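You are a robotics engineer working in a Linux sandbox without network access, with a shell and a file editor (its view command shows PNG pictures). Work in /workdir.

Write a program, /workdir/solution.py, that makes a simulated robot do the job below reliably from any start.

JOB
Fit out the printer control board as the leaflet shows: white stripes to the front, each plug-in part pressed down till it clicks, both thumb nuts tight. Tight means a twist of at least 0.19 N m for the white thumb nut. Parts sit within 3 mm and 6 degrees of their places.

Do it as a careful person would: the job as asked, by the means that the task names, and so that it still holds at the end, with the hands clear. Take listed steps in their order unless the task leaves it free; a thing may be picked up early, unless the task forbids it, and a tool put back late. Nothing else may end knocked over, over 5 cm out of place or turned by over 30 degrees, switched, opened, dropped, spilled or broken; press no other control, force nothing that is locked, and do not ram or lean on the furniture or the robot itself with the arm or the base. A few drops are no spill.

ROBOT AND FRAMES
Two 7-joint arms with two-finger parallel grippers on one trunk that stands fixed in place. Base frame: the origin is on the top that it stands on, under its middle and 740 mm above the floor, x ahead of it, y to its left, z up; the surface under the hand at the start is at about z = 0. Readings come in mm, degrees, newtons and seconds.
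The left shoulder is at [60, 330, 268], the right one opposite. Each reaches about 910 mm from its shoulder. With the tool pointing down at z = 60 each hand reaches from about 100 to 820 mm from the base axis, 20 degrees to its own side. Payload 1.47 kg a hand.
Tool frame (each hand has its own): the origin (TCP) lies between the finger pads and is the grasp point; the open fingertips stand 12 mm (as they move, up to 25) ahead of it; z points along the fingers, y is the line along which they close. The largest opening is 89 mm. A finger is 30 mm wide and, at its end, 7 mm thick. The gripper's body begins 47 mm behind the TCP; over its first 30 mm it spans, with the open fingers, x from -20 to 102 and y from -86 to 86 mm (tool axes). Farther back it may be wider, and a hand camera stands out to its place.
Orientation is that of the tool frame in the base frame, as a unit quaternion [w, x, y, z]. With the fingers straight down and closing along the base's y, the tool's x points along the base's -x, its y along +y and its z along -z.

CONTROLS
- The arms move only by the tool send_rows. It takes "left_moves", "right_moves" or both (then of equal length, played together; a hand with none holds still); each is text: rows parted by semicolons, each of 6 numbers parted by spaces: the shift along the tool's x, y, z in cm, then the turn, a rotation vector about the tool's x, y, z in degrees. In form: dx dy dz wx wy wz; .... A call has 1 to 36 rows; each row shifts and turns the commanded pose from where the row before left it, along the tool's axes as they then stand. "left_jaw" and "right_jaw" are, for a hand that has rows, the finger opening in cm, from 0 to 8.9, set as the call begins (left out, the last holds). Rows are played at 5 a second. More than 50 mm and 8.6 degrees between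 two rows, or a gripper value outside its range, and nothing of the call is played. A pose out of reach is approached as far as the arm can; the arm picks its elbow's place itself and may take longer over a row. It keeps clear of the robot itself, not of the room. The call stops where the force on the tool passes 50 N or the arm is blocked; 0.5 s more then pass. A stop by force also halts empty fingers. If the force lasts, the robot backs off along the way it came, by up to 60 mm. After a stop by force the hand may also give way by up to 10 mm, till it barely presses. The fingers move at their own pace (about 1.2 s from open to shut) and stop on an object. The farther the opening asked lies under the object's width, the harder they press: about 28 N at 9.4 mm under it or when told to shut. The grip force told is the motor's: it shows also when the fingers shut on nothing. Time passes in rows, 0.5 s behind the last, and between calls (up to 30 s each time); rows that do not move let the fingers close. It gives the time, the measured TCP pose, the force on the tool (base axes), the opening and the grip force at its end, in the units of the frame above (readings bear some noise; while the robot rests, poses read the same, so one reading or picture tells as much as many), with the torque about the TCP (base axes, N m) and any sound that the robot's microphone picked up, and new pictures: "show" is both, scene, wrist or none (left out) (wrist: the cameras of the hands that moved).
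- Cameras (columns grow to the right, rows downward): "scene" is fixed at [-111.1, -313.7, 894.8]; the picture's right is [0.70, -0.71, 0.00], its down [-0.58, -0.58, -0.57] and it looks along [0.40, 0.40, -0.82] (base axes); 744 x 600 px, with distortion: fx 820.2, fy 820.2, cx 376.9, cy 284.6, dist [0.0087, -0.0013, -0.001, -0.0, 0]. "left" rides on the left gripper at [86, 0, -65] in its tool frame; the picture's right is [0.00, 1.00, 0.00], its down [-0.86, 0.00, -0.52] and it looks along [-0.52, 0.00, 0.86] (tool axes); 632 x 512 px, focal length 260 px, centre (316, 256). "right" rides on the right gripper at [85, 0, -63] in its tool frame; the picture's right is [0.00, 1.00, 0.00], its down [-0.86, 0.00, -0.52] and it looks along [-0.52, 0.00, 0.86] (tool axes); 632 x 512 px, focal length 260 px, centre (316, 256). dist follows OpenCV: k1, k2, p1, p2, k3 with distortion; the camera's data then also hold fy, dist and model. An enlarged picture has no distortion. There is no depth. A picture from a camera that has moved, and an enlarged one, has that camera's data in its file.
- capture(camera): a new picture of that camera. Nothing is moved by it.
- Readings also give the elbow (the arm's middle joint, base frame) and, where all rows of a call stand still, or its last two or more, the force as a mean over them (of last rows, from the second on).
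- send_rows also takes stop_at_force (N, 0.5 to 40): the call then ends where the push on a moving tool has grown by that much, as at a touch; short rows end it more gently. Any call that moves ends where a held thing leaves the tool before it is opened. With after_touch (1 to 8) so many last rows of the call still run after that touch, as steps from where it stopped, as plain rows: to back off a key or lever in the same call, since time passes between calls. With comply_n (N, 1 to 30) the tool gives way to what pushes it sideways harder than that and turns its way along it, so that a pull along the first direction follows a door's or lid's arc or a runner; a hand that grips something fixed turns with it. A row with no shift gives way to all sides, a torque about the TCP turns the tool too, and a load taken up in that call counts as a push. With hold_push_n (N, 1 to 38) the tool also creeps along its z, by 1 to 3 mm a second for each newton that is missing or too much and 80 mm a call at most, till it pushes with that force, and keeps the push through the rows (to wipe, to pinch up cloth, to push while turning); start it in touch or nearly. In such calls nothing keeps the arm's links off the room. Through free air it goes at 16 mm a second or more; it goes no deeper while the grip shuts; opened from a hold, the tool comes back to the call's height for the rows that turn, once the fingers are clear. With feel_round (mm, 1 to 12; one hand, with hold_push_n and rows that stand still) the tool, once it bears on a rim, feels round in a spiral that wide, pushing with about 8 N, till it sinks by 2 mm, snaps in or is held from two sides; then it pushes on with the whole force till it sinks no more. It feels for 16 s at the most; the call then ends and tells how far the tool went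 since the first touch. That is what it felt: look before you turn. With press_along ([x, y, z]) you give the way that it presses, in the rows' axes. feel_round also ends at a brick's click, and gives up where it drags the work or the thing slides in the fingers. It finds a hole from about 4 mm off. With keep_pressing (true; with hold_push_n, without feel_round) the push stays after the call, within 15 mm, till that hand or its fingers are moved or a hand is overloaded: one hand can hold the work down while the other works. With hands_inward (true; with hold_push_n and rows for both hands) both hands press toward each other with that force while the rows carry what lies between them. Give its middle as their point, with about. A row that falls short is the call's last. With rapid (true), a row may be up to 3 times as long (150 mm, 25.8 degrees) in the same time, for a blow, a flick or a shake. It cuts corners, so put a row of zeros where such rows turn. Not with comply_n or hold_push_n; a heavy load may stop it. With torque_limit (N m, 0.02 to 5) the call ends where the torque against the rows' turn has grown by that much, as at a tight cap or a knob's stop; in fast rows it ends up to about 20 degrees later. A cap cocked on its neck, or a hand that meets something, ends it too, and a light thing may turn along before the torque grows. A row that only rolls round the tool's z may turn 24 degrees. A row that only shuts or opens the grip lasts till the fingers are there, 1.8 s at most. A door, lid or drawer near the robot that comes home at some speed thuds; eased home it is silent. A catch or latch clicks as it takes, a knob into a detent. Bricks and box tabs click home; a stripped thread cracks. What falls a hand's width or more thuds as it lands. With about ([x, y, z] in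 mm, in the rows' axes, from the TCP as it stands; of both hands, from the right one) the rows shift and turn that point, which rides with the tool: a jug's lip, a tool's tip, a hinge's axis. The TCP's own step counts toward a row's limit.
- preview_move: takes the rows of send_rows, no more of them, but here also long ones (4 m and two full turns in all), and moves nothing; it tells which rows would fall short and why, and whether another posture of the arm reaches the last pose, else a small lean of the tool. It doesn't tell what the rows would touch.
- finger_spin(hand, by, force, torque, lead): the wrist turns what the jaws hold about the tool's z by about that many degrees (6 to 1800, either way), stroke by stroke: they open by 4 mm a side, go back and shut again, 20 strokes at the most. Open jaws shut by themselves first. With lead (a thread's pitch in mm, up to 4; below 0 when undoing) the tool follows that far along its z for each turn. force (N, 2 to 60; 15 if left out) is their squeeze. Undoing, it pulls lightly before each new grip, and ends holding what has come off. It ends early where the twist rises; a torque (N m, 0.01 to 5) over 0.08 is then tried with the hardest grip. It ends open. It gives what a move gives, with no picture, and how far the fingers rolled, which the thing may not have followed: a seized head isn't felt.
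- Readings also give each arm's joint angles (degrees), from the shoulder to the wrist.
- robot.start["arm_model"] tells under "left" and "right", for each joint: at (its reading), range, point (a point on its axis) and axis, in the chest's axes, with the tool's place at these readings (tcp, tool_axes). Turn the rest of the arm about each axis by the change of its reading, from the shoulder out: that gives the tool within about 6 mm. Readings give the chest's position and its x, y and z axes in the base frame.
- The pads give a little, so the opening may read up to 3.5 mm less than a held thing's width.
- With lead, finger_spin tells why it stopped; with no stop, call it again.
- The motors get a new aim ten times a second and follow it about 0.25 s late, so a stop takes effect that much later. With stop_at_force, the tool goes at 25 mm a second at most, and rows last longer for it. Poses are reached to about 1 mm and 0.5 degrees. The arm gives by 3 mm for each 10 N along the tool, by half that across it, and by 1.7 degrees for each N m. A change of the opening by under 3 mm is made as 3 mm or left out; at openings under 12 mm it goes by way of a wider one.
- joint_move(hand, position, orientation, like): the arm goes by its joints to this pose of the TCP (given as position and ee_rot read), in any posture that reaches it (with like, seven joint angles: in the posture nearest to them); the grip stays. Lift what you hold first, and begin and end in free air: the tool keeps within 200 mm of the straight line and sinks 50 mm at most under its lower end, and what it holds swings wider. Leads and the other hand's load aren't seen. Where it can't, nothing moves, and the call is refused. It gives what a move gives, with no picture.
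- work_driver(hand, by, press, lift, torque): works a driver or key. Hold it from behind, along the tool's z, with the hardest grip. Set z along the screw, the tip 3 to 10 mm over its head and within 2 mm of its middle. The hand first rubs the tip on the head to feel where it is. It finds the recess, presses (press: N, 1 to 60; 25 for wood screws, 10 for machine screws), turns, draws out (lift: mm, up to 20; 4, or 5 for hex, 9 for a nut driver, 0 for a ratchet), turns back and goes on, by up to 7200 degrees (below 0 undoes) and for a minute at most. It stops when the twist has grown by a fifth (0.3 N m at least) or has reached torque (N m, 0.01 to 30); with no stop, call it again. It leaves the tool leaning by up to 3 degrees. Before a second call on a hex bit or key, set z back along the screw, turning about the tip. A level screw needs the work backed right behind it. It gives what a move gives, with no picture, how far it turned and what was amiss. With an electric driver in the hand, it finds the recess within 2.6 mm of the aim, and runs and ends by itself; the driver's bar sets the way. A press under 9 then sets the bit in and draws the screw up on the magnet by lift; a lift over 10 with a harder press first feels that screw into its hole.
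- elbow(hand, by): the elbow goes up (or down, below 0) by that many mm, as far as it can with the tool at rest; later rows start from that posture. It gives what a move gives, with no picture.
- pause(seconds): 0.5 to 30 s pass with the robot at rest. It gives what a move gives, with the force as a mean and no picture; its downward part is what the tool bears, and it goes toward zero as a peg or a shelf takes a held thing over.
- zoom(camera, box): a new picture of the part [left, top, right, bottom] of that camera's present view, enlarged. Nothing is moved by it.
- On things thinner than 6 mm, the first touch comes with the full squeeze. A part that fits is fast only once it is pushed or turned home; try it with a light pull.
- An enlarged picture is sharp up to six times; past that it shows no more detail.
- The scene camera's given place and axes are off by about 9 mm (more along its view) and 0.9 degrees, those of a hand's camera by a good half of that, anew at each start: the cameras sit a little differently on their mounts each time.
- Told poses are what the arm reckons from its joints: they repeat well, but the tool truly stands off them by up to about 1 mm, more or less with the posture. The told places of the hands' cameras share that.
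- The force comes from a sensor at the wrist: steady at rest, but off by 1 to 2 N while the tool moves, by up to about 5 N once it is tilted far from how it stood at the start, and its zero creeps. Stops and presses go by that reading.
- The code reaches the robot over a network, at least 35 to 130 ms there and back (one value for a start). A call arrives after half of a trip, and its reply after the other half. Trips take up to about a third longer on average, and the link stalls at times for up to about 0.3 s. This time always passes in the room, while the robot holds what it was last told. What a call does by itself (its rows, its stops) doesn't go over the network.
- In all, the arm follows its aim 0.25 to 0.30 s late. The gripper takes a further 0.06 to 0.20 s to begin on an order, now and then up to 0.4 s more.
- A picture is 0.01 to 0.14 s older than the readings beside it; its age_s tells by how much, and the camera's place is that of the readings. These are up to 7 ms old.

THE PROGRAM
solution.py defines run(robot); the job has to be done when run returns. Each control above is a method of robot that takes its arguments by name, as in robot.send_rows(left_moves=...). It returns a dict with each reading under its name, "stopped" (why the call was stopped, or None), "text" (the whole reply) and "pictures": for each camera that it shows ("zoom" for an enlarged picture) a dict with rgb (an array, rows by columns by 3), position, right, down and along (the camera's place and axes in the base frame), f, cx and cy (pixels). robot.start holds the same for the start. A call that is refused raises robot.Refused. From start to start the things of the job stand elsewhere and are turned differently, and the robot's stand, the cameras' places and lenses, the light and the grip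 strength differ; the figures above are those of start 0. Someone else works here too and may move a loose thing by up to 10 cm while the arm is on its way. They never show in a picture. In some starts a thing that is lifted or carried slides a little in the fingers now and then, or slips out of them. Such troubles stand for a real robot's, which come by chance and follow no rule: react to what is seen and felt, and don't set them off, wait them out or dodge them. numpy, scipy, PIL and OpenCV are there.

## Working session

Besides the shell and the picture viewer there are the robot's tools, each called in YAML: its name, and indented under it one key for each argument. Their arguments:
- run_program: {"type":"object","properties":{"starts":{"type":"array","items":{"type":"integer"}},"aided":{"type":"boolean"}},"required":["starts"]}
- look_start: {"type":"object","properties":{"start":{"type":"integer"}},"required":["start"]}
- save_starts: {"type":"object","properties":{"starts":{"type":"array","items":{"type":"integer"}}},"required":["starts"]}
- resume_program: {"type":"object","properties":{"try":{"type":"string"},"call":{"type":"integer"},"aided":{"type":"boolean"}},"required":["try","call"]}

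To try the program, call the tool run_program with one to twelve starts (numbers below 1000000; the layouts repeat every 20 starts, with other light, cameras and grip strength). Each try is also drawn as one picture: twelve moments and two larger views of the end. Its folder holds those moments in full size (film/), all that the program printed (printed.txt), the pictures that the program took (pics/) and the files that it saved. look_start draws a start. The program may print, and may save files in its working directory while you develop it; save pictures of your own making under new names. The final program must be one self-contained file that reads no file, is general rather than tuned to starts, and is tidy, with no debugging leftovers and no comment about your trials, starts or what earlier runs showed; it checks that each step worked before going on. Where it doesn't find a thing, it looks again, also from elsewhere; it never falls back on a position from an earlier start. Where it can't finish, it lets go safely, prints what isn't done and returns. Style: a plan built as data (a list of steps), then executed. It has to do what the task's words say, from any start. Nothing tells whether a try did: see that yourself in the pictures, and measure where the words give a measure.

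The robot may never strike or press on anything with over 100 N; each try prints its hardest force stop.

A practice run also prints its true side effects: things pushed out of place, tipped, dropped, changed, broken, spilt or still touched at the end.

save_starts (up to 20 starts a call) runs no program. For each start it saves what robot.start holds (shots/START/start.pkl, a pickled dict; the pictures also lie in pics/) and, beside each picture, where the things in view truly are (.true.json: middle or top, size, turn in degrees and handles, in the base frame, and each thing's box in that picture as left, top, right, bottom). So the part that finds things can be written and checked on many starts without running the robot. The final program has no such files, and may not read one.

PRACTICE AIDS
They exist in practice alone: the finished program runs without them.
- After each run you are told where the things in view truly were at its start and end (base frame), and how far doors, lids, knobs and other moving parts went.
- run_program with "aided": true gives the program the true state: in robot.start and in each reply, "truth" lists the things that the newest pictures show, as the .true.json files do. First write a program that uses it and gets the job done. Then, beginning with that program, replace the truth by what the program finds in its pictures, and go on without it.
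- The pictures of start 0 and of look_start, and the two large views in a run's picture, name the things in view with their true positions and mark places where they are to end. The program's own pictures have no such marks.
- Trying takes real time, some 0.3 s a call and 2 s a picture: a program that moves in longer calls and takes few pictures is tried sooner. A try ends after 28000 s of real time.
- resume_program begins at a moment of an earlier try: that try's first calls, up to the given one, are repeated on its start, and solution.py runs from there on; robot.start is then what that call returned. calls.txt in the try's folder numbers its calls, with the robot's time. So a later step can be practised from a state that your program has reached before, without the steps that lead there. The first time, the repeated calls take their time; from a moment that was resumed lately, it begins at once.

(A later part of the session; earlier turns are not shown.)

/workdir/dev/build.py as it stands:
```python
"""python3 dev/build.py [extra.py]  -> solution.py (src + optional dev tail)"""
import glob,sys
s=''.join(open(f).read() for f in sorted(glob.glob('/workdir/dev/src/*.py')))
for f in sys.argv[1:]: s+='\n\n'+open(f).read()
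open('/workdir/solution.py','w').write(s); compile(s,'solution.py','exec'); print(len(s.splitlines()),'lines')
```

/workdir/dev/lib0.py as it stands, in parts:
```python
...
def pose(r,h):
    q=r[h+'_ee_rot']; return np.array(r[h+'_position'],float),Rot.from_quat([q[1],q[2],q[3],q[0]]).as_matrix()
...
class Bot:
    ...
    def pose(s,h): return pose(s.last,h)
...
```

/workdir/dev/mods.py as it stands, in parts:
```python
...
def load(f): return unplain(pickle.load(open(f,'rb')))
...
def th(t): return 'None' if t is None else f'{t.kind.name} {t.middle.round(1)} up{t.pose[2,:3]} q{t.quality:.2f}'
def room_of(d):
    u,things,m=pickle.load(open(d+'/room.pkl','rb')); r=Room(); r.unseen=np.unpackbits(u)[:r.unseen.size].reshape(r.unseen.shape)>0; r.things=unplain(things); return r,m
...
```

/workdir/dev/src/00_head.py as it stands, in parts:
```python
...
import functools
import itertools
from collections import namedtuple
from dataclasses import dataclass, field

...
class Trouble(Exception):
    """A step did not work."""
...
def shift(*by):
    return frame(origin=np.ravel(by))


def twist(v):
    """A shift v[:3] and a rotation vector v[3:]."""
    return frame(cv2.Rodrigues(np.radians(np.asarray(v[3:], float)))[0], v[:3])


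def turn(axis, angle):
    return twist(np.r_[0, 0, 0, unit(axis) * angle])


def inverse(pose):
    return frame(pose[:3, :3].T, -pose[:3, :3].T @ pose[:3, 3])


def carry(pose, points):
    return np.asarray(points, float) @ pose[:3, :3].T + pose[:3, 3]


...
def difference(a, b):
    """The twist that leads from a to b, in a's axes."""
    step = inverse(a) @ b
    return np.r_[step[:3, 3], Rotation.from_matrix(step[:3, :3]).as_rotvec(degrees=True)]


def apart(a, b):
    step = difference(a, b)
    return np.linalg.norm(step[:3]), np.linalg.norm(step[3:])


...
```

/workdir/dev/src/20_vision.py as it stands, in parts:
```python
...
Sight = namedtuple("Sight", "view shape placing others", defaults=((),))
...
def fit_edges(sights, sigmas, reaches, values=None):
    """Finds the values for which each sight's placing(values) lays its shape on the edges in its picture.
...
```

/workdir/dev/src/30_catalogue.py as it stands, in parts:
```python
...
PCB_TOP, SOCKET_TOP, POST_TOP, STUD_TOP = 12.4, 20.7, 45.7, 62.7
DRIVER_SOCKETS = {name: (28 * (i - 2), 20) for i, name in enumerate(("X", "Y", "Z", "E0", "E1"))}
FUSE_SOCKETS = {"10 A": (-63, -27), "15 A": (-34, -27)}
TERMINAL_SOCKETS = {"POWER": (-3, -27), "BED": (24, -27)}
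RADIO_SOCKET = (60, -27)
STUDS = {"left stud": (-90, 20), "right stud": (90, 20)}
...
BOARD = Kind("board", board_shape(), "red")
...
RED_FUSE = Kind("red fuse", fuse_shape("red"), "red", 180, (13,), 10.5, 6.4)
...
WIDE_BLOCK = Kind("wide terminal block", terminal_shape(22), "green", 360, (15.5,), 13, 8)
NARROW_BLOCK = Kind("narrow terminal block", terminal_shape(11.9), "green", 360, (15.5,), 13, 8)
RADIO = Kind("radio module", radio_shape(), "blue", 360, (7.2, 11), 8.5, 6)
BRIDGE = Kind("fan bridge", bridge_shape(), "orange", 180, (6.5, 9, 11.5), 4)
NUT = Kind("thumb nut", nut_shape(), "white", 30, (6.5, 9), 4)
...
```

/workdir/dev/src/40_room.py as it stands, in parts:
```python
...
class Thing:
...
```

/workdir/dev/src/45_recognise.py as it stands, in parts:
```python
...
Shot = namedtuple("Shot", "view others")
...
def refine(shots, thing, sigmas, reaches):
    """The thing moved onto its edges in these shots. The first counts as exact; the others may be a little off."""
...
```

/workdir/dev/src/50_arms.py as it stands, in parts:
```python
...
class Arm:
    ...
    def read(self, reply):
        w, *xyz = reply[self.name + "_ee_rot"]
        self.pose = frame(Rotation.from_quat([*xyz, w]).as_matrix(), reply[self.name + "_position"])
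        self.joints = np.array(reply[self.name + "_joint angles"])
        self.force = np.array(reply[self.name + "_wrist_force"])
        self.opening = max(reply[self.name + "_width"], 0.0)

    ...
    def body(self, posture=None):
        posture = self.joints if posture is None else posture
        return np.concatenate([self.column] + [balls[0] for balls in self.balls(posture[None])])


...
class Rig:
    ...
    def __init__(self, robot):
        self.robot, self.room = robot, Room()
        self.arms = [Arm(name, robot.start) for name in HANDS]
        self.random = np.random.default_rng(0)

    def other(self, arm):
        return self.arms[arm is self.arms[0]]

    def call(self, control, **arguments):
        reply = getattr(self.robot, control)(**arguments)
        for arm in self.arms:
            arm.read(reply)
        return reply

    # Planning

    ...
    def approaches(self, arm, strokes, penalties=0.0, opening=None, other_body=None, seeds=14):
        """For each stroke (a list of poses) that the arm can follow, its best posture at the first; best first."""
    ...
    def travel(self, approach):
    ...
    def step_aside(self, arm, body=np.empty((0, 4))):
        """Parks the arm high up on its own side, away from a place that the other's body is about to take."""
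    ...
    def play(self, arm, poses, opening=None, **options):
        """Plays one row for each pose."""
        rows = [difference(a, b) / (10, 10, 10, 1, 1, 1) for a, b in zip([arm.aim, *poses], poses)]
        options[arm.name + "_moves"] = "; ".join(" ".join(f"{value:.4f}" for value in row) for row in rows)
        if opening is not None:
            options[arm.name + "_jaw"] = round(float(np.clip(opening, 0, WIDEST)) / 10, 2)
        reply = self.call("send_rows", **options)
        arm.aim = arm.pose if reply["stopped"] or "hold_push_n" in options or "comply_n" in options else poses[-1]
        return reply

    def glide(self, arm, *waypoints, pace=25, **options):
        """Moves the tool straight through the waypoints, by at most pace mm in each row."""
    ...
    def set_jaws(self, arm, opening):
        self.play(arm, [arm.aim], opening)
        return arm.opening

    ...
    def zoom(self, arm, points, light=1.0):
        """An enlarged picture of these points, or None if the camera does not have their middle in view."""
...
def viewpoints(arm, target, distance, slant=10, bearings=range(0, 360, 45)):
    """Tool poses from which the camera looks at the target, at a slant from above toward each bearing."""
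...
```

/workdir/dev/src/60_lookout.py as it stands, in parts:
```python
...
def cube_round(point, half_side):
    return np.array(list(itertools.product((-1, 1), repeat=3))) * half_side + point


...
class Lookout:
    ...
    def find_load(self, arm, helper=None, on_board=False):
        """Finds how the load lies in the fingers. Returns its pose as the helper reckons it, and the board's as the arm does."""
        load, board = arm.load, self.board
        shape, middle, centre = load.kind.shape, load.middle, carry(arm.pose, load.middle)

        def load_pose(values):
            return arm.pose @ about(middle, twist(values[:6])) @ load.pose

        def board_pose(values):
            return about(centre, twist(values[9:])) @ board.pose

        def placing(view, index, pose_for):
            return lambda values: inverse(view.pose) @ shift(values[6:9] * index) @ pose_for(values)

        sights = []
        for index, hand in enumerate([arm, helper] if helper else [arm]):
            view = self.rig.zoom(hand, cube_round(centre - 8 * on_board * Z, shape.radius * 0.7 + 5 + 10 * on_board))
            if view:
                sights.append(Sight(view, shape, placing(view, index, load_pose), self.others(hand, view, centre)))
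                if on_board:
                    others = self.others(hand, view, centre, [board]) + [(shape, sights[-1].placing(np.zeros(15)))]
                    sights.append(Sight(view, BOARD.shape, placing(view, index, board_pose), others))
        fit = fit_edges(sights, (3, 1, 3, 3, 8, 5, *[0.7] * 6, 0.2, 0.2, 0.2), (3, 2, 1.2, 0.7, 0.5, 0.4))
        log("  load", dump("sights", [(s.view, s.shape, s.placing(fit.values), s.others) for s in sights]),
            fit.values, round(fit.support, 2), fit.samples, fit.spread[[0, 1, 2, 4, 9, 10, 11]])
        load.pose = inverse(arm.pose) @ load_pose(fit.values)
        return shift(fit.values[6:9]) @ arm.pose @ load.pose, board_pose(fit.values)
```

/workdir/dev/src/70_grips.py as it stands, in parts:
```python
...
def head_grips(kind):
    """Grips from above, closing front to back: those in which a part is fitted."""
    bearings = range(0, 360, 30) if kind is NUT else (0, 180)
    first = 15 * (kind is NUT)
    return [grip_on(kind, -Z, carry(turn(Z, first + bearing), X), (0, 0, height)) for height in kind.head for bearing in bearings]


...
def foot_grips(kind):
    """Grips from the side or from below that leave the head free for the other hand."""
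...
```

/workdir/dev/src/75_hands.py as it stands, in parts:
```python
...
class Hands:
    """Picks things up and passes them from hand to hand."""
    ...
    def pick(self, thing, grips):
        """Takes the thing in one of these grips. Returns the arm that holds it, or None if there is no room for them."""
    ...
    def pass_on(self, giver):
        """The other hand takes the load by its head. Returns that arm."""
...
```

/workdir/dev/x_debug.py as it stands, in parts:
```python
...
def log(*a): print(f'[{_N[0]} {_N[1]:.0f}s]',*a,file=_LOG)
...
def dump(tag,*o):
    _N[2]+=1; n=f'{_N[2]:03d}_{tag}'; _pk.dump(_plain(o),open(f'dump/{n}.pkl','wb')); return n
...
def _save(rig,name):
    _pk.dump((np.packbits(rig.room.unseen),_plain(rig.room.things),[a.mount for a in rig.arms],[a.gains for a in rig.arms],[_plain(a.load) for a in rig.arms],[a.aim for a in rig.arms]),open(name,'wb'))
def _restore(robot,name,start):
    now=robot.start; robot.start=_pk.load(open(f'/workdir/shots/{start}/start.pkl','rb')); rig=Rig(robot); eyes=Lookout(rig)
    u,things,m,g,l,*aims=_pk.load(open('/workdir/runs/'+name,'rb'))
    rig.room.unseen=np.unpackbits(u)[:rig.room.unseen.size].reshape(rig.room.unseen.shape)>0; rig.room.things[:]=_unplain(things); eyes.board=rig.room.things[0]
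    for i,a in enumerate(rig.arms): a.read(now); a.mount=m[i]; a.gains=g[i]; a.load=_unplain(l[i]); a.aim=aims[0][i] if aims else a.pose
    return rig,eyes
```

View /workdir/view/a.png

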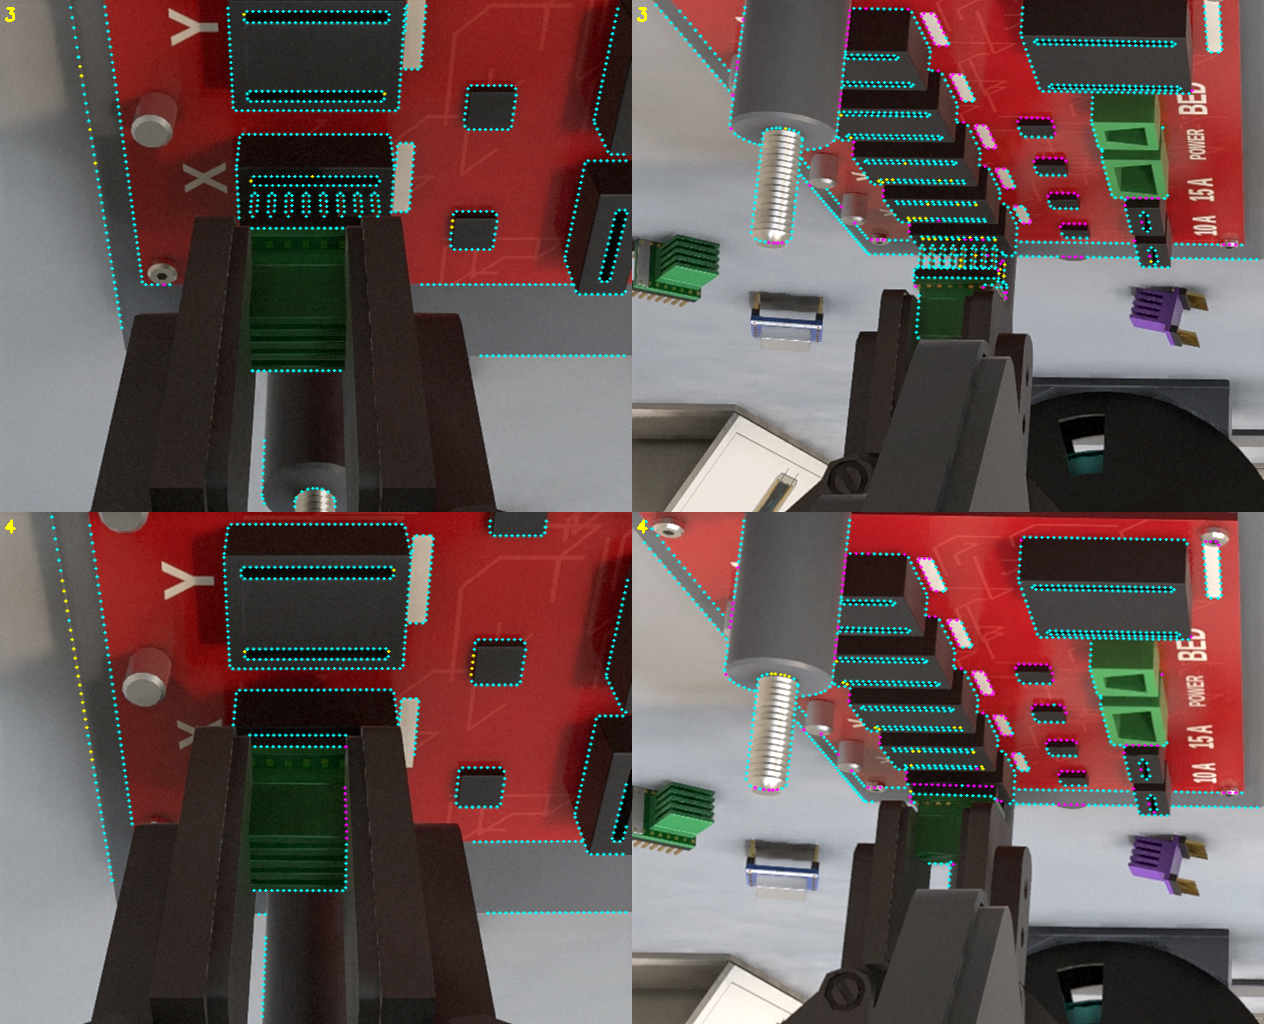

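```bash
cd /workdir && grep -n "" runs/010_start0/calls.txt | sed -n '1,3p;12,20p' | cut -c1-80; cat > dev/x_test.py <<'EOF'
def run(robot):
    try:
        rig,eyes=_restore(robot,'009_start0/state.pkl',0); hands=Hands(rig,eyes)
        arm=rig.arms[0]; helper=rig.arms[1]; kind=arm.load.kind
        local=shift(*DRIVER_SOCKETS['X'],SOCKET_TOP-kind.depth)
        tool=lambda h,board=eyes.board.pose: board@local@shift(0,0,h)@inverse(arm.load.pose)
        ap=rig.approaches(arm,[[tool(60),tool(0)]],other_body=helper.column)[0]
        rig.step_aside(helper,arm.body(ap.posture)); rig.travel(ap)
        rig.glide(arm,tool(12))
        rig.set_jaws(helper,40)
        target=carry(eyes.board.pose@local,(0,0,10))
        P=[(d,s,b) for d in (260,320) for s in (45,58,70) for b in (-45,-30,-15,0,15,30,45)]
        A=rig.approaches(helper,[viewpoints(helper,target,d,s,(b,)) for d,s,b in P],[abs(b)/20 for d,s,b in P]); log([(P[a.choice],round(a.cost,1)) for a in A])
        rig.travel(A[0])
        for k in range(2):
            part,board=eyes.find_load(arm,helper,True)
            log('off',difference(board@local,arm.pose@arm.load.pose),'aim-pose',difference(arm.pose,arm.aim))
        seat=board@local; off=lambda: difference(seat,arm.pose@arm.load.pose)
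        bias=np.eye(4)
        def at(x,y,h): return seat@bias@shift(x,y,h)@inverse(arm.load.pose)
        for k in range(4):
            rig.glide(arm,at(0,0,14),at(0,0,8),pace=3); o=off(); log('rep',o)
            bias=bias@twist(-(o-[0,0,8,0,0,0]))
        for x,y in [(0,0),(.4,0),(.8,0),(1.3,0),(-.4,0),(-.8,0),(-1.3,0),(0,.4),(0,.8),(0,-.4),(0,-.8)]:
            rig.glide(arm,at(x,y,14),at(x,y,8),pace=3); o=off()
            r=rig.glide(arm,at(x,y,3.5),pace=1.5); log(x,y,o[:3],'->',off(),arm.force)
        rig.glide(arm,at(0,0,14),at(0,0,8),pace=3)
        for h in (5,4,3,2,1,0,-1,-2,-3,-4):
            r=rig.glide(arm,at(0,0,h)); log(h,off(),arm.force)
        part,board=eyes.find_load(arm,helper,True); log('off',difference(board@local,arm.pose@arm.load.pose))
    except Exception: log(_tb.format_exc())
EOF
python3 dev/build.py dev/x_debug.py dev/x_test.py
```

```text
1:1 1.4 s send_rows
2:2 1.4 s capture
3:3 2.6 s send_rows
12:12 10.0 s capture
13:13 11.6 s joint_move
14:14 11.6 s zoom
15:15 11.7 s capture
16:16 13.9 s joint_move
17:17 13.9 s zoom
18:18 13.9 s capture
19:19 15.8 s joint_move
20:20 17.5 s joint_move
1583 lines
```

resume_program:
  try: "009_start0"
  call: 121

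```text
start 0: the program ran to its end; ended at 170 s after 51 calls; force stops 0; side effects: cb driver x is still touched; picture: runs/011_start0/film.png
truly, at the start (base frame, mm): orange fan bridge middle [482.0, -112.0, 8.0], turned 99.0 degrees; green motor driver middle [220.0, 358.0, 7.0], turned 115.0 degrees; green motor driver middle [475.0, 210.0, 7.0], turned -136.0 degrees; green motor driver middle [197.0, 116.0, 7.0], turned 124.0 degrees; purple motor driver middle [229.0, 268.0, 7.0], turned 44.0 degrees; purple motor driver middle [331.0, 261.0, 7.0], turned 2.0 degrees; blue radio module middle [461.0, 280.0, 7.0], turned -16.0 degrees; red fuse middle [232.0, -41.0, 3.0], turned -88.0 degrees; blue fuse middle [180.0, -181.0, 3.0], turned -35.0 degrees; wide terminal block middle [350.0, -211.0, 6.0], turned -106.0 degrees; narrow terminal block middle [289.0, 41.0, 6.0], turned 67.0 degrees; white thumb nut middle [474.0, 41.0, 8.0], turned -113.0 degrees; white thumb nut middle [372.0, -80.0, 8.0], turned -63.0 degrees; white plug holder middle [290.0, -120.0, 5.0], turned -90.0 degrees; clogged drive shaft middle [305.0, -330.0, 39.0], turned -90.0 degrees; orange shaft holder middle [305.0, -330.0, 8.0], turned -90.0 degrees
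truly, at the end (base frame, mm): orange fan bridge middle [482.0, -112.0, 8.0], turned 99.0 degrees; green motor driver middle [375.0, 136.0, 28.0], turned -90.0 degrees; green motor driver middle [197.0, 116.0, 7.0], turned 124.0 degrees; purple motor driver middle [229.0, 268.0, 7.0], turned 44.0 degrees; purple motor driver middle [331.0, 261.0, 7.0], turned 2.0 degrees; blue radio module middle [461.0, 280.0, 7.0], turned -16.0 degrees; red fuse middle [232.0, -41.0, 3.0], turned -88.0 degrees; blue fuse middle [180.0, -181.0, 3.0], turned -35.0 degrees; wide terminal block middle [350.0, -211.0, 6.0], turned -106.0 degrees; narrow terminal block middle [289.0, 41.0, 6.0], turned 67.0 degrees; white thumb nut middle [474.0, 41.0, 8.0], turned -113.0 degrees; white thumb nut middle [372.0, -80.0, 8.0], turned -63.0 degrees; white plug holder middle [290.0, -120.0, 5.0], turned -90.0 degrees; leaflet middle [634.0, 80.0, 133.0], turned -90.0 degrees; teal filament spool middle [365.0, 435.0, 84.0], turned 0.0 degrees; grey spool chock middle [365.0, 435.0, 11.0], turned -90.0 degrees
```

```bash
cd /workdir && d=$(ls -d runs/* | tail -1); echo $d; cut -c1-360 $d/log.txt
```

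```text
runs/011_start0
[5 113s] [((260, 70, 30), np.float64(3.6)), ((260, 70, 45), np.float64(5.7)), ((320, 70, 45), np.float64(8.8))]
[8 120s]   load 001_sights [ 0.09  0.05  0.1   0.11  0.25 -0.04  0.79 -0.09  0.35 -0.21  0.37 -0.02 -0.12 -0.02  0.04] 0.86 1742 [0.12 0.06 0.12 0.31 0.05 0.09 0.11]
[8 120s] off [ 0.4   0.34 12.32  0.02 -0.07  0.19] aim-pose [0.05 0.2  0.39 0.07 0.06 0.2 ]
[8 120s]   load 002_sights [-0.03  0.    0.03  0.03 -0.01  0.02  0.61  0.12  0.33 -0.23  0.41 -0.04 -0.13 -0.02  0.04] 0.87 1752 [0.12 0.06 0.12 0.3  0.05 0.09 0.11]
[8 120s] off [ 0.4   0.35 12.31  0.05 -0.05  0.17] aim-pose [0.05 0.2  0.39 0.07 0.06 0.2 ]
[9 121s] rep [ 0.49  0.35  8.71  0.05 -0.05  0.17]
[10 123s] rep [-0.44 -0.25  6.81  0.05 -0.05 -0.31]
[11 124s] rep [-0.01 -0.35  8.41  0.05 -0.05  0.17]
[12 126s] rep [-0.31  0.35  7.71  0.05 -0.05  0.17]
[14 129s] 0 0 [ 0.14 -0.37  8.53] -> [-0.27 -0.28  3.93 -0.43  0.43 -0.31] [-0.5 -0.1  0. ]
[16 132s] 0.4 0 [-0.06 -0.37  8.23] -> [ 0.03 -0.27  3.32 -0.27  0.43 -0.31] [-0.1  0.2  0.2]
[18 135s] 0.8 0 [ 0.89 -0.22  8.12] -> [ 0.18 -0.22  4.13 -0.35  0.35 -0.39] [-0.4  0.   0. ]
[20 138s] 1.3 0 [ 1.09 -0.42  8.72] -> [ 0.38 -0.62  3.23 -0.35  0.35 -0.31] [-0.3  1.  -0.1]
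[22 142s] -0.4 0 [-0.31  0.08  8.13] -> [-0.17  0.02  3.43 -0.44  0.27 -0.47] [-0.5 -0.6 -0.2]
[24 145s] -0.8 0 [-0.71 -0.12  8.53] -> [-0.66  0.83  5.62 -0.27  0.27 -0.31] [-2.   0.   5.2]
[26 148s] -1.3 0 [-1.11  0.08  8.43] -> [-0.86  0.74  5.62 -0.27  0.27 -0.39] [-1.5 -1.   6. ]
[28 151s] 0 0.4 [ 0.19 -0.02  8.43] -> [-0.12  0.08  3.43 -0.35  0.35 -0.39] [-1.  -0.4  0.2]
[30 154s] 0 0.8 [-0.41  0.38  7.83] -> [-0.27  0.12  3.73 -0.43  0.27 -0.39] [-2.  -1.1 -0.1]
[32 157s] 0 -0.4 [ 0.24 -0.17  7.53] -> [ 0.08 -0.12  3.73 -0.35  0.35 -0.39] [-0.5 -0.7  0.1]
[34 160s] 0 -0.8 [-0.11 -0.82  7.83] -> [ 0.13 -0.37  3.22 -0.27  0.27 -0.39] [ 0.2 -0.6  0.4]
[36 163s] 5 [-0.16 -0.07  5.02 -0.27  0.27 -0.31] [-0.5 -0.3  0.2]
[37 164s] 4 [-0.12 -0.52  3.83 -0.35  0.35 -0.39] [ 0.1 -0.3  0.2]
[38 164s] 3 [-0.12 -0.62  3.03 -0.35  0.35 -0.39] [0.  0.1 0. ]
[39 165s] 2 [-0.23 -0.52  2.03 -0.35  0.35 -0.39] [-0.2 -0.4 -0.1]
[40 166s] 1 [-0.07 -0.17  1.82 -0.27  0.27 -0.39] [-1.1 -0.2  2.8]
[41 167s] 0 [ 0.03  0.02  1.43 -0.44  0.27 -0.31] [-2.3  0.1  6.2]
[42 167s] -1 [ 0.03  0.02  1.43 -0.44  0.27 -0.31] [-2.3  0.   6.3]
[43 168s] -2 [-0.08  0.01  1.34 -0.6   0.43 -0.31] [-4.2  0.6 10. ]
[44 169s] -3 [ 0.08  0.06  1.24 -0.68  0.35 -0.31] [-5.7  1.1 13.4]
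[45 170s] -4 [ 0.03  0.01  1.24 -0.6   0.27 -0.31] [-5.5  0.3 15.6]
[45 170s]   load 003_sights [ 0.11  0.33 -0.08  0.15  0.22  0.16  0.9  -0.18  0.18 -0.46  0.4  -0.06 -0.08  0.04 -0.03] 0.84 1550 [0.14 0.2  0.14 0.42 0.04 0.09 0.11]
[45 170s] off [ 0.21 -0.04  1.34 -0.38  0.01 -0.4 ]
```

```bash
cd /workdir && python3 - <<'EOF'
s=open('dev/x_test.py').read()
a=s.index("        for k in range(4):\n"); b=s.index("        part,board=eyes.find_load(arm,helper,True); log('off',difference(board@local,arm.pose@arm.load.pose))\n    except")
s=s[:a]+'''        for x,y in [(-1.2,0),(1.6,0.5),(0,-1.4),(-1.3,1.5),(0,0)]:
            rig.glide(arm,at(x,y,14),at(x,y,8),pace=3); o=off()
            r=rig.glide(arm,at(x,y,3.5),pace=1.5); log(x,y,o[:3],'->',off(),arm.force)
            r=rig.play(arm,[arm.aim]*2,hold_push_n=9,feel_round=3); log('   felt',off(),arm.force)
            rig.glide(arm,shift(0,0,8)@arm.pose)
            eyes.find_load(arm,helper,True)
        rig.glide(arm,at(0,0,14),at(0,0,8),pace=3); rig.glide(arm,at(x,y,3.5),pace=1.5)
        for f in (12,16,20,25,30):
            r=rig.play(arm,[arm.aim]*5,hold_push_n=f); log(f,off(),arm.force)
        log(r['text']); log(r.keys())
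'''+s[b:]
open('dev/x_test.py','w').write(s)
EOF
python3 dev/build.py dev/x_debug.py dev/x_test.py
```

```text
1584 lines
```

resume_program:
  try: "009_start0"
  call: 121

```text
start 0: the program ran to its end; ended at 199 s after 51 calls; force stops 0; side effects: cb driver x is still touched; picture: runs/012_start0/film.png
truly, at the start (base frame, mm): orange fan bridge middle [482.0, -112.0, 8.0], turned 99.0 degrees; green motor driver middle [220.0, 358.0, 7.0], turned 115.0 degrees; green motor driver middle [475.0, 210.0, 7.0], turned -136.0 degrees; green motor driver middle [197.0, 116.0, 7.0], turned 124.0 degrees; purple motor driver middle [229.0, 268.0, 7.0], turned 44.0 degrees; purple motor driver middle [331.0, 261.0, 7.0], turned 2.0 degrees; blue radio module middle [461.0, 280.0, 7.0], turned -16.0 degrees; red fuse middle [232.0, -41.0, 3.0], turned -88.0 degrees; blue fuse middle [180.0, -181.0, 3.0], turned -35.0 degrees; wide terminal block middle [350.0, -211.0, 6.0], turned -106.0 degrees; narrow terminal block middle [289.0, 41.0, 6.0], turned 67.0 degrees; white thumb nut middle [474.0, 41.0, 8.0], turned -113.0 degrees; white thumb nut middle [372.0, -80.0, 8.0], turned -63.0 degrees; white plug holder middle [290.0, -120.0, 5.0], turned -90.0 degrees; clogged drive shaft middle [305.0, -330.0, 39.0], turned -90.0 degrees; orange shaft holder middle [305.0, -330.0, 8.0], turned -90.0 degrees
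truly, at the end (base frame, mm): orange fan bridge middle [482.0, -112.0, 8.0], turned 99.0 degrees; green motor driver middle [375.0, 136.0, 27.0], turned -90.0 degrees; green motor driver middle [197.0, 116.0, 7.0], turned 124.0 degrees; purple motor driver middle [229.0, 268.0, 7.0], turned 44.0 degrees; purple motor driver middle [331.0, 261.0, 7.0], turned 2.0 degrees; blue radio module middle [461.0, 280.0, 7.0], turned -16.0 degrees; red fuse middle [232.0, -41.0, 3.0], turned -88.0 degrees; blue fuse middle [180.0, -181.0, 3.0], turned -35.0 degrees; wide terminal block middle [350.0, -211.0, 6.0], turned -106.0 degrees; narrow terminal block middle [289.0, 41.0, 6.0], turned 67.0 degrees; white thumb nut middle [474.0, 41.0, 8.0], turned -113.0 degrees; white thumb nut middle [372.0, -80.0, 8.0], turned -63.0 degrees; white plug holder middle [290.0, -120.0, 5.0], turned -90.0 degrees; leaflet middle [634.0, 80.0, 133.0], turned -90.0 degrees; teal filament spool middle [365.0, 435.0, 84.0], turned 0.0 degrees; grey spool chock middle [365.0, 435.0, 11.0], turned -90.0 degrees
```

```bash
cd /workdir && d=$(ls -d runs/* | tail -1); echo $d; tail -n +5 $d/log.txt | grep -v '^\(left\|right\|chest\)_\?'| cut -c1-400
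```

```text
runs/012_start0
[8 120s] off [ 0.4  -0.14 12.03  0.22 -0.07 -0.17] aim-pose [ 0.05 -0.3   0.09 -0.01 -0.02 -0.29]
[10 123s] -1.2 0 [-1.21  0.05  8.34] -> [-0.46  0.31  5.64  0.14 -0.15 -0.17] [-1.  -0.9  4.2]
[11 129s]     reply send_rows stopped in row 2 (left hand): it sank and bears again, or is held from two sides; the commanded pose is now the measured one | the left tool went since the first touch: [-1.3, -0.7, 0.2] / stopped in row 2 (left hand): it sank and bears again, or is held from two sides; the commanded pose is now the measured one
[11 129s]    felt [ 0.17 -0.18  1.7   1.2   0.58  0.8 ] [0.1 0.2 0.9]
[12 130s]   load 003_sights [-0.11 -0.05 -0.   -0.03  0.08  1.02  0.75  0.28  0.21 -0.31  0.44  0.08 -0.1   0.    0.1 ] 0.87 1735 [0.12 0.06 0.12 0.37 0.04 0.09 0.11]
[14 133s] 1.6 0.5 [ 2.   -0.08  8.35] -> [ 1.9   1.22  6.25 -0.21 -0.07  0.11] [-3.7  0.4 10. ]
[15 144s]     reply send_rows stopped in row 2 (left hand): it sank and bears again, or is held from two sides; the commanded pose is now the measured one | the left tool went since the first touch: [-2.7, 1.4, -4.7] / stopped in row 2 (left hand): it sank and bears again, or is held from two sides; the commanded pose is now the measured one
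[15 144s]    felt [ 0.02 -0.12  1.68  2.21  0.27 -1.19] [-0.3  0.1  2.3]
[16 145s]   load 004_sights [ 0.18 -0.01 -0.45  0.03 -0.66  0.36  0.33  0.1   0.55 -0.32  0.42 -0.08 -0.1   0.09  0.07] 0.84 1680 [0.13 0.07 0.13 0.43 0.04 0.09 0.11]
[18 148s] 0 -1.4 [ 0.41 -0.93  7.  ] -> [ 0.24 -0.17  3.19  0.38 -0.13  0.24] [ 2.1 -1.1  1. ]
[19 165s]     reply send_rows None | the left tool went since the first touch: [1.7, -0.7, 0.3]
[19 165s]    felt [ 1.1  -0.68  2.16 -2.78 -0.24 -0.1 ] [ 2.9  4.2 -0.9]
[20 166s]   load 005_sights [-0.43 -0.05  0.31  0.74 -1.1  -0.56  0.74  0.28  0.23 -0.33  0.39  0.06 -0.11  0.    0.05] 0.86 1777 [0.11 0.06 0.11 0.34 0.05 0.08 0.1 ]
[22 169s] -1.3 1.5 [1.81 0.84 8.74] -> [ 1.26  1.09  6.34 -0.42 -0.08 -0.83] [-3.2  0.9  8. ]
[23 176s]     reply send_rows stopped in row 2 (left hand): it sank and bears again, or is held from two sides; the commanded pose is now the measured one | the left tool went since the first touch: [-1.8, 1.6, -6.0] / heard: snap / stopped in row 2 (left hand): it sank and bears again, or is held from two sides; the commanded pose is now the measured one
[23 176s]    felt [-0.08  0.21  0.49  0.8  -0.48 -0.97] [-0.3 -1.2  0.8]
[24 177s]     reply send_rows None | heard: pop
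[24 177s]   load 006_sights [ 0.15  0.05 -0.13 -0.39 -0.15 -0.15  0.69  0.34  0.27 -0.41  0.27  0.1  -0.12  0.03  0.05] 0.85 1672 [0.12 0.06 0.12 0.35 0.05 0.08 0.11]
[26 180s] 0 0 [ 0.32 -0.28  8.14] -> [ 0.11 -0.38  3.54  0.14 -0.09  0.13] [ 0.1 -0.3  0.4]
[27 187s]     reply send_rows stopped in row 2 (left hand): it sank and bears again, or is held from two sides; the commanded pose is now the measured one | the left tool went since the first touch: [-0.9, -0.6, 0.2] / stopped in row 2 (left hand): it sank and bears again, or is held from two sides; the commanded pose is now the measured one
[27 187s]    felt [ 0.44 -0.4   1.71  0.7   0.49  0.62] [0.4 0.7 1.2]
[28 188s]   load 007_sights [-0.08  0.02 -0.04 -0.16 -0.35  0.21  0.73  0.33  0.27 -0.15  0.46 -0.08 -0.1  -0.03  0.07] 0.87 1714 [0.11 0.06 0.12 0.35 0.05 0.08 0.11]
[31 193s] 12 [-0.48  0.2   5.49 -0.41  0.17 -0.09] [-5.1  2.6 12.3]
[32 194s]     reply send_rows None | heard: snap
[32 194s] 16 [ 0.21 -0.1   0.59 -0.41  0.17 -0.09] [-6.2  2.3 13.4]
[33 196s] 20 [ 0.27 -0.16  0.6  -0.66  0.09 -0.1 ] [-9.4  3.7 21. ]
[34 197s] 25 [ 0.27 -0.06  0.6  -0.66  0.09 -0.1 ] [-11.3   4.5  25.2]
[35 199s] 30 [ 0.31 -0.12  0.11 -0.74  0.17 -0.1 ] [-13.5   5.3  29.5]
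[35 199s] clock: 198.9
[35 199s] dict_keys(['stopped', 'text', 'clock', 'left_position', 'left_ee_rot', 'left_wrist_force', 'left_mean force', 'left_ft_torque', 'left_width', 'left_grasp_force', 'left_joint angles', 'left_elbow', 'right_position', 'right_ee_rot', 'right_wrist_force', 'right_mean force', 'right_ft_torque', 'right_width', 'right_grasp_force', 'right_joint angles', 'right_elbow', "left joints allow a turn 
[35 199s]   load 008_sights [ 0.2   0.26 -0.71  1.06  0.24  1.1   0.67  0.37  0.08 -0.32  0.24  0.24 -0.1   0.03  0.06] 0.83 1535 [0.14 0.16 0.13 0.47 0.04 0.08 0.11]
[35 199s] off [ 0.37 -0.01  0.47  0.39 -0.06 -1.2 ]
```

```bash
cd /workdir && python3 - <<'EOF'
p='dev/src/50_arms.py'; s=open(p).read()
s=s.replace('''        self.random = np.random.default_rng(0)
''','''        self.random = np.random.default_rng(0)
        self.clicks = 0
''')
s=s.replace('''            arm.read(reply)
        return reply
''','''            arm.read(reply)
        self.clicks += len(re.findall(r"heard:.*(?:snap|click)", reply["text"]))
        return reply
''')
s=s.replace('''        arm.aim = arm.pose if reply["stopped"] or "hold_push_n" in options or "comply_n" in options else poses[-1]
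        return reply
''','''        astray = apart(poses[-1], arm.pose)[0] > 1.8 + 0.5 * np.linalg.norm(arm.force)
        arm.aim = arm.pose if reply["stopped"] or astray or "hold_push_n" in options else poses[-1]
        if reply["stopped"] and not {"stop_at_force", "feel_round"} & options.keys():
            raise Trouble(f"the {arm.name} arm was held up: {reply['stopped']}")
        return reply
''')
open(p,'w').write(s)
p='dev/src/00_head.py'; s=open(p).read()
s=s.replace("import itertools\n","import itertools\nimport re\n"); open(p,'w').write(s)
p='dev/src/30_catalogue.py'; s=open(p).read()
s=s.replace('(6.5, 9, 11.5), 4)','(6.5, 9, 11.5), 4, STUD_TOP - POST_TOP)'); open(p,'w').write(s)

p='dev/src/60_lookout.py'; s=open(p).read()
a=s.index("        sights = []\n        for index, hand in enumerate([arm, helper]"); b=s.index("        fit = fit_edges(sights, (3, 1, 3")
s=s[:a]+'''        sights = []
        spots = [(x, 0, 0) for x, _ in STUDS.values()] if load.kind is BRIDGE else [shape.middle]
        for (index, hand), spot in itertools.product(enumerate([arm, helper] if helper else [arm]), spots):
            point = carry(arm.pose @ load.pose, spot)
            view = self.rig.zoom(hand, cube_round(point - 8 * on_board * Z, min(shape.radius * 0.7, 25) + 5 + 10 * on_board))
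            if view:
                sights.append(Sight(view, shape, placing(view, index, load_pose), self.others(hand, view, point)))
                if on_board:
                    others = self.others(hand, view, point, [board]) + [(shape, sights[-1].placing(np.zeros(15)))]
                    sights.append(Sight(view, BOARD.shape, placing(view, index, board_pose), others))
'''+s[b:]
open(p,'w').write(s)
EOF
cat > dev/src/80_fitting.py <<'EOF'


# ---------------------------------------------------------------- fitting

class Fitter:
    def __init__(self, rig, lookout, hands):
        self.rig, self.lookout, self.hands, self.room = rig, lookout, hands, rig.room

    def fetch(self, kind):
        things = [thing for thing in self.room.things if thing.kind is kind and not thing.fixed]
        for thing in sorted(things, key=lambda thing: -thing.quality):
            arm = self.hands.pick(thing, head_grips(kind))
            if arm:
                return arm
            arm = self.hands.pick(thing, foot_grips(kind))
            if arm:
                return self.hands.pass_on(arm)
        raise Trouble("no pick")

    def bring(self, arm, seat):
        """Takes the load over its seat on the board. Returns the seat in the way the load is turned, as the arm reckons it."""
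        rig, kind, board = self.rig, arm.load.kind, self.lookout.board
        seats = [seat @ turn(Z, angle) for angle in range(0, 360, kind.period)]
        strokes = [[board.pose @ seat @ shift(0, 0, height) @ inverse(arm.load.pose) for height in (kind.depth + 55, 0)]
                   for seat in seats]
        approach = rig.approaches(arm, strokes, other_body=rig.other(arm).column)[0]
        seat = seats[approach.choice]
        rig.step_aside(rig.other(arm), arm.body(approach.posture))
        rig.travel(approach)
        rig.glide(arm, board.pose @ seat @ shift(0, 0, kind.depth + 6) @ inverse(arm.load.pose), pace=12)
        return self.lookout.find_load(arm, on_board=True)[1] @ seat

    def enter(self, arm, seat):
        rig, depth = self.rig, arm.load.kind.depth

        def at(height):
            return seat @ shift(0, 0, height) @ inverse(arm.load.pose)

        def off():
            return difference(seat, arm.pose @ arm.load.pose)

        for attempt in range(4):
            rig.glide(arm, at(depth + 2.5), pace=3)
            log(" above", off())
            free = arm.force[2]
            rig.glide(arm, at(depth - 3), pace=1.2)
            log(" in?", off(), arm.force)
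            if arm.force[2] - free < 2.5:
                return
            if attempt:
                rig.play(arm, [arm.aim] * 2, hold_push_n=9, feel_round=2.5)
                log(" felt", off(), arm.force)
                if off()[2] < depth - 2:
                    return
            rig.glide(arm, shift(0, 0, 7) @ arm.pose)
            self.lookout.find_load(arm, on_board=True)
        raise Trouble("does not go in")

    def press(self, arm, limit, seat):
        rig, clicks, free = self.rig, self.rig.clicks, arm.force
        for _ in range(14):
            push = arm.force - free
            if push[2] > limit or rig.clicks > clicks:
                break
            rig.play(arm, [shift(*push[:2] * 0.15, -2) @ arm.aim])
            log(" press", difference(seat, arm.pose @ arm.load.pose), arm.force)
        rig.glide(arm, arm.pose)
        log(" eased", difference(seat, arm.pose @ arm.load.pose), arm.force)

    def let_go(self, arm, seat):
        self.rig.set_jaws(arm, arm.opening + 8)
        thing, arm.load = Thing(arm.load.kind, seat, fixed=True), None
        self.room.things.append(thing)
        self.rig.glide(arm, shift(0, 0, 50) @ arm.aim, pace=12)
        view = self.rig.zoom(arm, cube_round(thing.middle, thing.kind.shape.radius * 0.7 + 10))
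        others = self.lookout.others(arm, view, thing.middle, [thing])
        found = refine([Shot(view, others)], thing, (1, 1, 1, 3, 3, 3), (2, 1.2, 0.7, 0.5))
        log(" seated", dump("seated", view, found, others), difference(seat, found.pose), found.quality)

    def plug(self, kind, place):
        arm = self.fetch(kind)
        seat = self.bring(arm, shift(*place, SOCKET_TOP - kind.depth))
        self.enter(arm, seat)
        self.press(arm, 32, seat)
        self.let_go(arm, seat)

    def lay(self, kind, place):
        arm = self.fetch(kind)
        seat = self.bring(arm, shift(*place, POST_TOP))
        self.enter(arm, seat)
        self.rig.glide(arm, shift(0, 0, 5 - kind.depth) @ arm.aim, pace=2, stop_at_force=6)
        self.press(arm, 5, seat)
        self.let_go(arm, seat)
EOF
cat >> dev/x_debug.py <<'EOF'
class _Counted:
    def __init__(s,robot,n=0): s.r=robot; s.n=n; s.start=robot.start; s.Refused=robot.Refused
    def __getattr__(s,k):
        def f(**a): s.n+=1; return getattr(s.r,k)(**a)
        return f
EOF
cat > dev/x_test.py <<'EOF'
def run(robot):
    robot=_Counted(robot,121)
    try:
        rig,eyes=_restore(robot,'009_start0/state.pkl',0); hands=Hands(rig,eyes); fitter=Fitter(rig,eyes,hands)
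        arm=rig.arms[0]; kind=arm.load.kind
        seat=fitter.bring(arm,shift(*DRIVER_SOCKETS['X'],SOCKET_TOP-kind.depth)); fitter.enter(arm,seat); fitter.press(arm,32,seat); fitter.let_go(arm,seat)
        for i,(f,k,p) in enumerate([(fitter.plug,RED_FUSE,FUSE_SOCKETS['10 A']),(fitter.plug,WIDE_BLOCK,TERMINAL_SOCKETS['POWER']),(fitter.plug,NARROW_BLOCK,TERMINAL_SOCKETS['BED']),(fitter.plug,RADIO,RADIO_SOCKET),(fitter.lay,BRIDGE,(0,20))]):
            _save(rig,f'state{robot.n}.pkl'); log('=====',k.name,robot.n); f(k,p)
        _save(rig,f'state{robot.n}.pkl'); log('=====',robot.n)
    except Exception: log(_tb.format_exc())
EOF
python3 dev/build.py dev/x_debug.py dev/x_test.py
```

```text
1668 lines
```

resume_program:
  try: "009_start0"
  call: 121

```text
start 0: the program ran to its end; ended at 130 s after 22 calls; force stops 0; side effects: none; picture: runs/013_start0/film.png
truly, at the start (base frame, mm): orange fan bridge middle [482.0, -112.0, 8.0], turned 99.0 degrees; green motor driver middle [220.0, 358.0, 7.0], turned 115.0 degrees; green motor driver middle [475.0, 210.0, 7.0], turned -136.0 degrees; green motor driver middle [197.0, 116.0, 7.0], turned 124.0 degrees; purple motor driver middle [229.0, 268.0, 7.0], turned 44.0 degrees; purple motor driver middle [331.0, 261.0, 7.0], turned 2.0 degrees; blue radio module middle [461.0, 280.0, 7.0], turned -16.0 degrees; red fuse middle [232.0, -41.0, 3.0], turned -88.0 degrees; blue fuse middle [180.0, -181.0, 3.0], turned -35.0 degrees; wide terminal block middle [350.0, -211.0, 6.0], turned -106.0 degrees; narrow terminal block middle [289.0, 41.0, 6.0], turned 67.0 degrees; white thumb nut middle [474.0, 41.0, 8.0], turned -113.0 degrees; white thumb nut middle [372.0, -80.0, 8.0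], turned -63.0 degrees; white plug holder middle [290.0, -120.0, 5.0], turned -90.0 degrees; clogged drive shaft middle [305.0, -330.0, 39.0], turned -90.0 degrees; orange shaft holder middle [305.0, -330.0, 8.0], turned -90.0 degrees
truly, at the end (base frame, mm): orange fan bridge middle [482.0, -112.0, 8.0], turned 99.0 degrees; green motor driver middle [375.0, 136.0, 27.0], turned -90.0 degrees; green motor driver middle [475.0, 210.0, 7.0], turned -136.0 degrees; green motor driver middle [197.0, 116.0, 7.0], turned 124.0 degrees; purple motor driver middle [229.0, 268.0, 7.0], turned 44.0 degrees; purple motor driver middle [331.0, 261.0, 7.0], turned 2.0 degrees; blue radio module middle [461.0, 280.0, 7.0], turned -16.0 degrees; red fuse middle [232.0, -41.0, 3.0], turned -88.0 degrees; blue fuse middle [180.0, -181.0, 3.0], turned -35.0 degrees; wide terminal block middle [350.0, -211.0, 6.0], turned -106.0 degrees; narrow terminal block middle [289.0, 41.0, 6.0], turned 67.0 degrees; white thumb nut middle [474.0, 41.0, 8.0], turned -113.0 degrees; white thumb nut middle [372.0, -80.0, 8.0], turned -63.0 degrees; white plug holder middle [290.0, -120.0, 5.0], turned -90.0 degrees; clogged drive shaft middle [305.0, -330.0, 39.0], turned -90.0 degrees; orange shaft holder middle [305.0, -330.0, 8.0], turned -90.0 degrees
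```

```bash
cd /workdir && d=$(ls -d runs/* | tail -1); echo $d; cat $d/log.txt | sed 's/np.float64//g; s/  */ /g' | cut -c1-190
```

```text
runs/013_start0
[4 113s] load 001_sights [ 0.22 0. -0.03 -0.14 0.56 -0.05 0. 0. 0. -0.21 0.56 -0.16 -0.02 0.02 0.06] 0.93 740 [0.29 0.09 0.31 0.81 0.06 0.09 0.13]
[5 114s] above [ 0.07 -0.54 8.56 0.3 -0.15 -0.14]
[6 115s] in? [ 0.27 -0.14 3.16 0.3 -0.15 -0.14] [ 0. -0.5 0.1]
[7 116s] press [ 0.27 0.16 1.86 0.3 -0.15 -0.14] [-0.5 0.2 3.9]
[8 117s] press [ 0.32 0.21 1.76 0.21 -0.23 -0.14] [-1.9 -0.2 8.6]
[9 118s] press [ 0.32 0.3 1.67 0.05 -0.23 -0.14] [-4.3 0.3 14.9]
[10 118s] reply send_rows None | heard: snap
[10 118s] press [ 0.52 0.1 0.77 0.05 -0.23 -0.14] [-7.6 1.1 20.4]
[11 119s] eased [ 0.47 0.06 0.76 0.13 -0.15 -0.14] [-1. -0.3 1.2]
[13 122s] seated 002_seated [ 0.63 0.01 1.36 0.08 -0.15 -0.05] 0.4866552799779774
[13 122s] ===== red fuse 136
[17 129s] rec 003_rec 1 [230. -39.] -> None
[17 129s] rec 004_rec 1 [236. -51.] -> None
[17 129s] TROUBLE the red fuse is not where it was
[17 129s] Traceback (most recent call last):
 File "solution.py", line 1666, in run
 _save(rig,f'state{robot.n}.pkl'); log('=====',k.name,robot.n); f(k,p)
 ~^^^^^
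 File "solution.py", line 1595, in plug
 arm = self.fetch(kind)
 File "solution.py", line 1529, in fetch
 arm = self.hands.pick(thing, foot_grips(kind))
 File "solution.py", line 1439, in pick
 raise Trouble(f"the {thing.kind.name} is not where it was")
<run_path>.Trouble: the red fuse is not where it was
```

```bash
cd /workdir && python3 dev/show.py 013_start0 2 3 4; ls runs/013_start0/pics | tail -5; python3 - <<'EOF'
import sys; sys.path.insert(0,'/workdir/dev')
from mods import *
r,m=room_of('runs/009_start0')
for t in r.things: print(th(t))
EOF
```

```text
163_right.png
164_zoom.json
164_zoom.png
165_zoom.json
165_zoom.png
board [355.1  79.9  30.9] up[-0. -0.  1.] q0.70
narrow terminal block [288.9  39.7   6.2] up[ 1.   -0.04  0.  ] q0.73
green driver [195.5 117.9   7.3] up[ 0.98 -0.   -0.18] q0.71
green driver [475.  208.5   7.4] up[ 0.98 -0.01 -0.19] q0.68
purple driver [328.7 263.    7.9] up[ 0.98 -0.06 -0.19] q0.80
red fuse [230.4 -38.8   3.1] up[-0.    1.   -0.05] q0.80
radio module [460.  278.    7.9] up[0.05 0.01 1.  ] q0.68
thumb nut [370.  -77.    7.5] up[-0.    0.01  1.  ] q0.86
thumb nut [471.3  42.6   7.5] up[-0.01 -0.    1.  ] q0.94
purple driver [229.6 265.4   7.4] up[ 0.98  0.   -0.19] q0.77
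green driver [219.5 357.6   7.3] up[ 0.98 -0.   -0.19] q0.82
wide terminal block [ 349.9 -211.5    6.3] up[ 0.    1.   -0.01] q0.96
plug holder [ 291.3 -120.2    6. ] up[-0.01 -0.01  1.  ] q0.94
blue fuse [ 180.5 -181.4    3.1] up[-0.03  1.    0.04] q0.87
```

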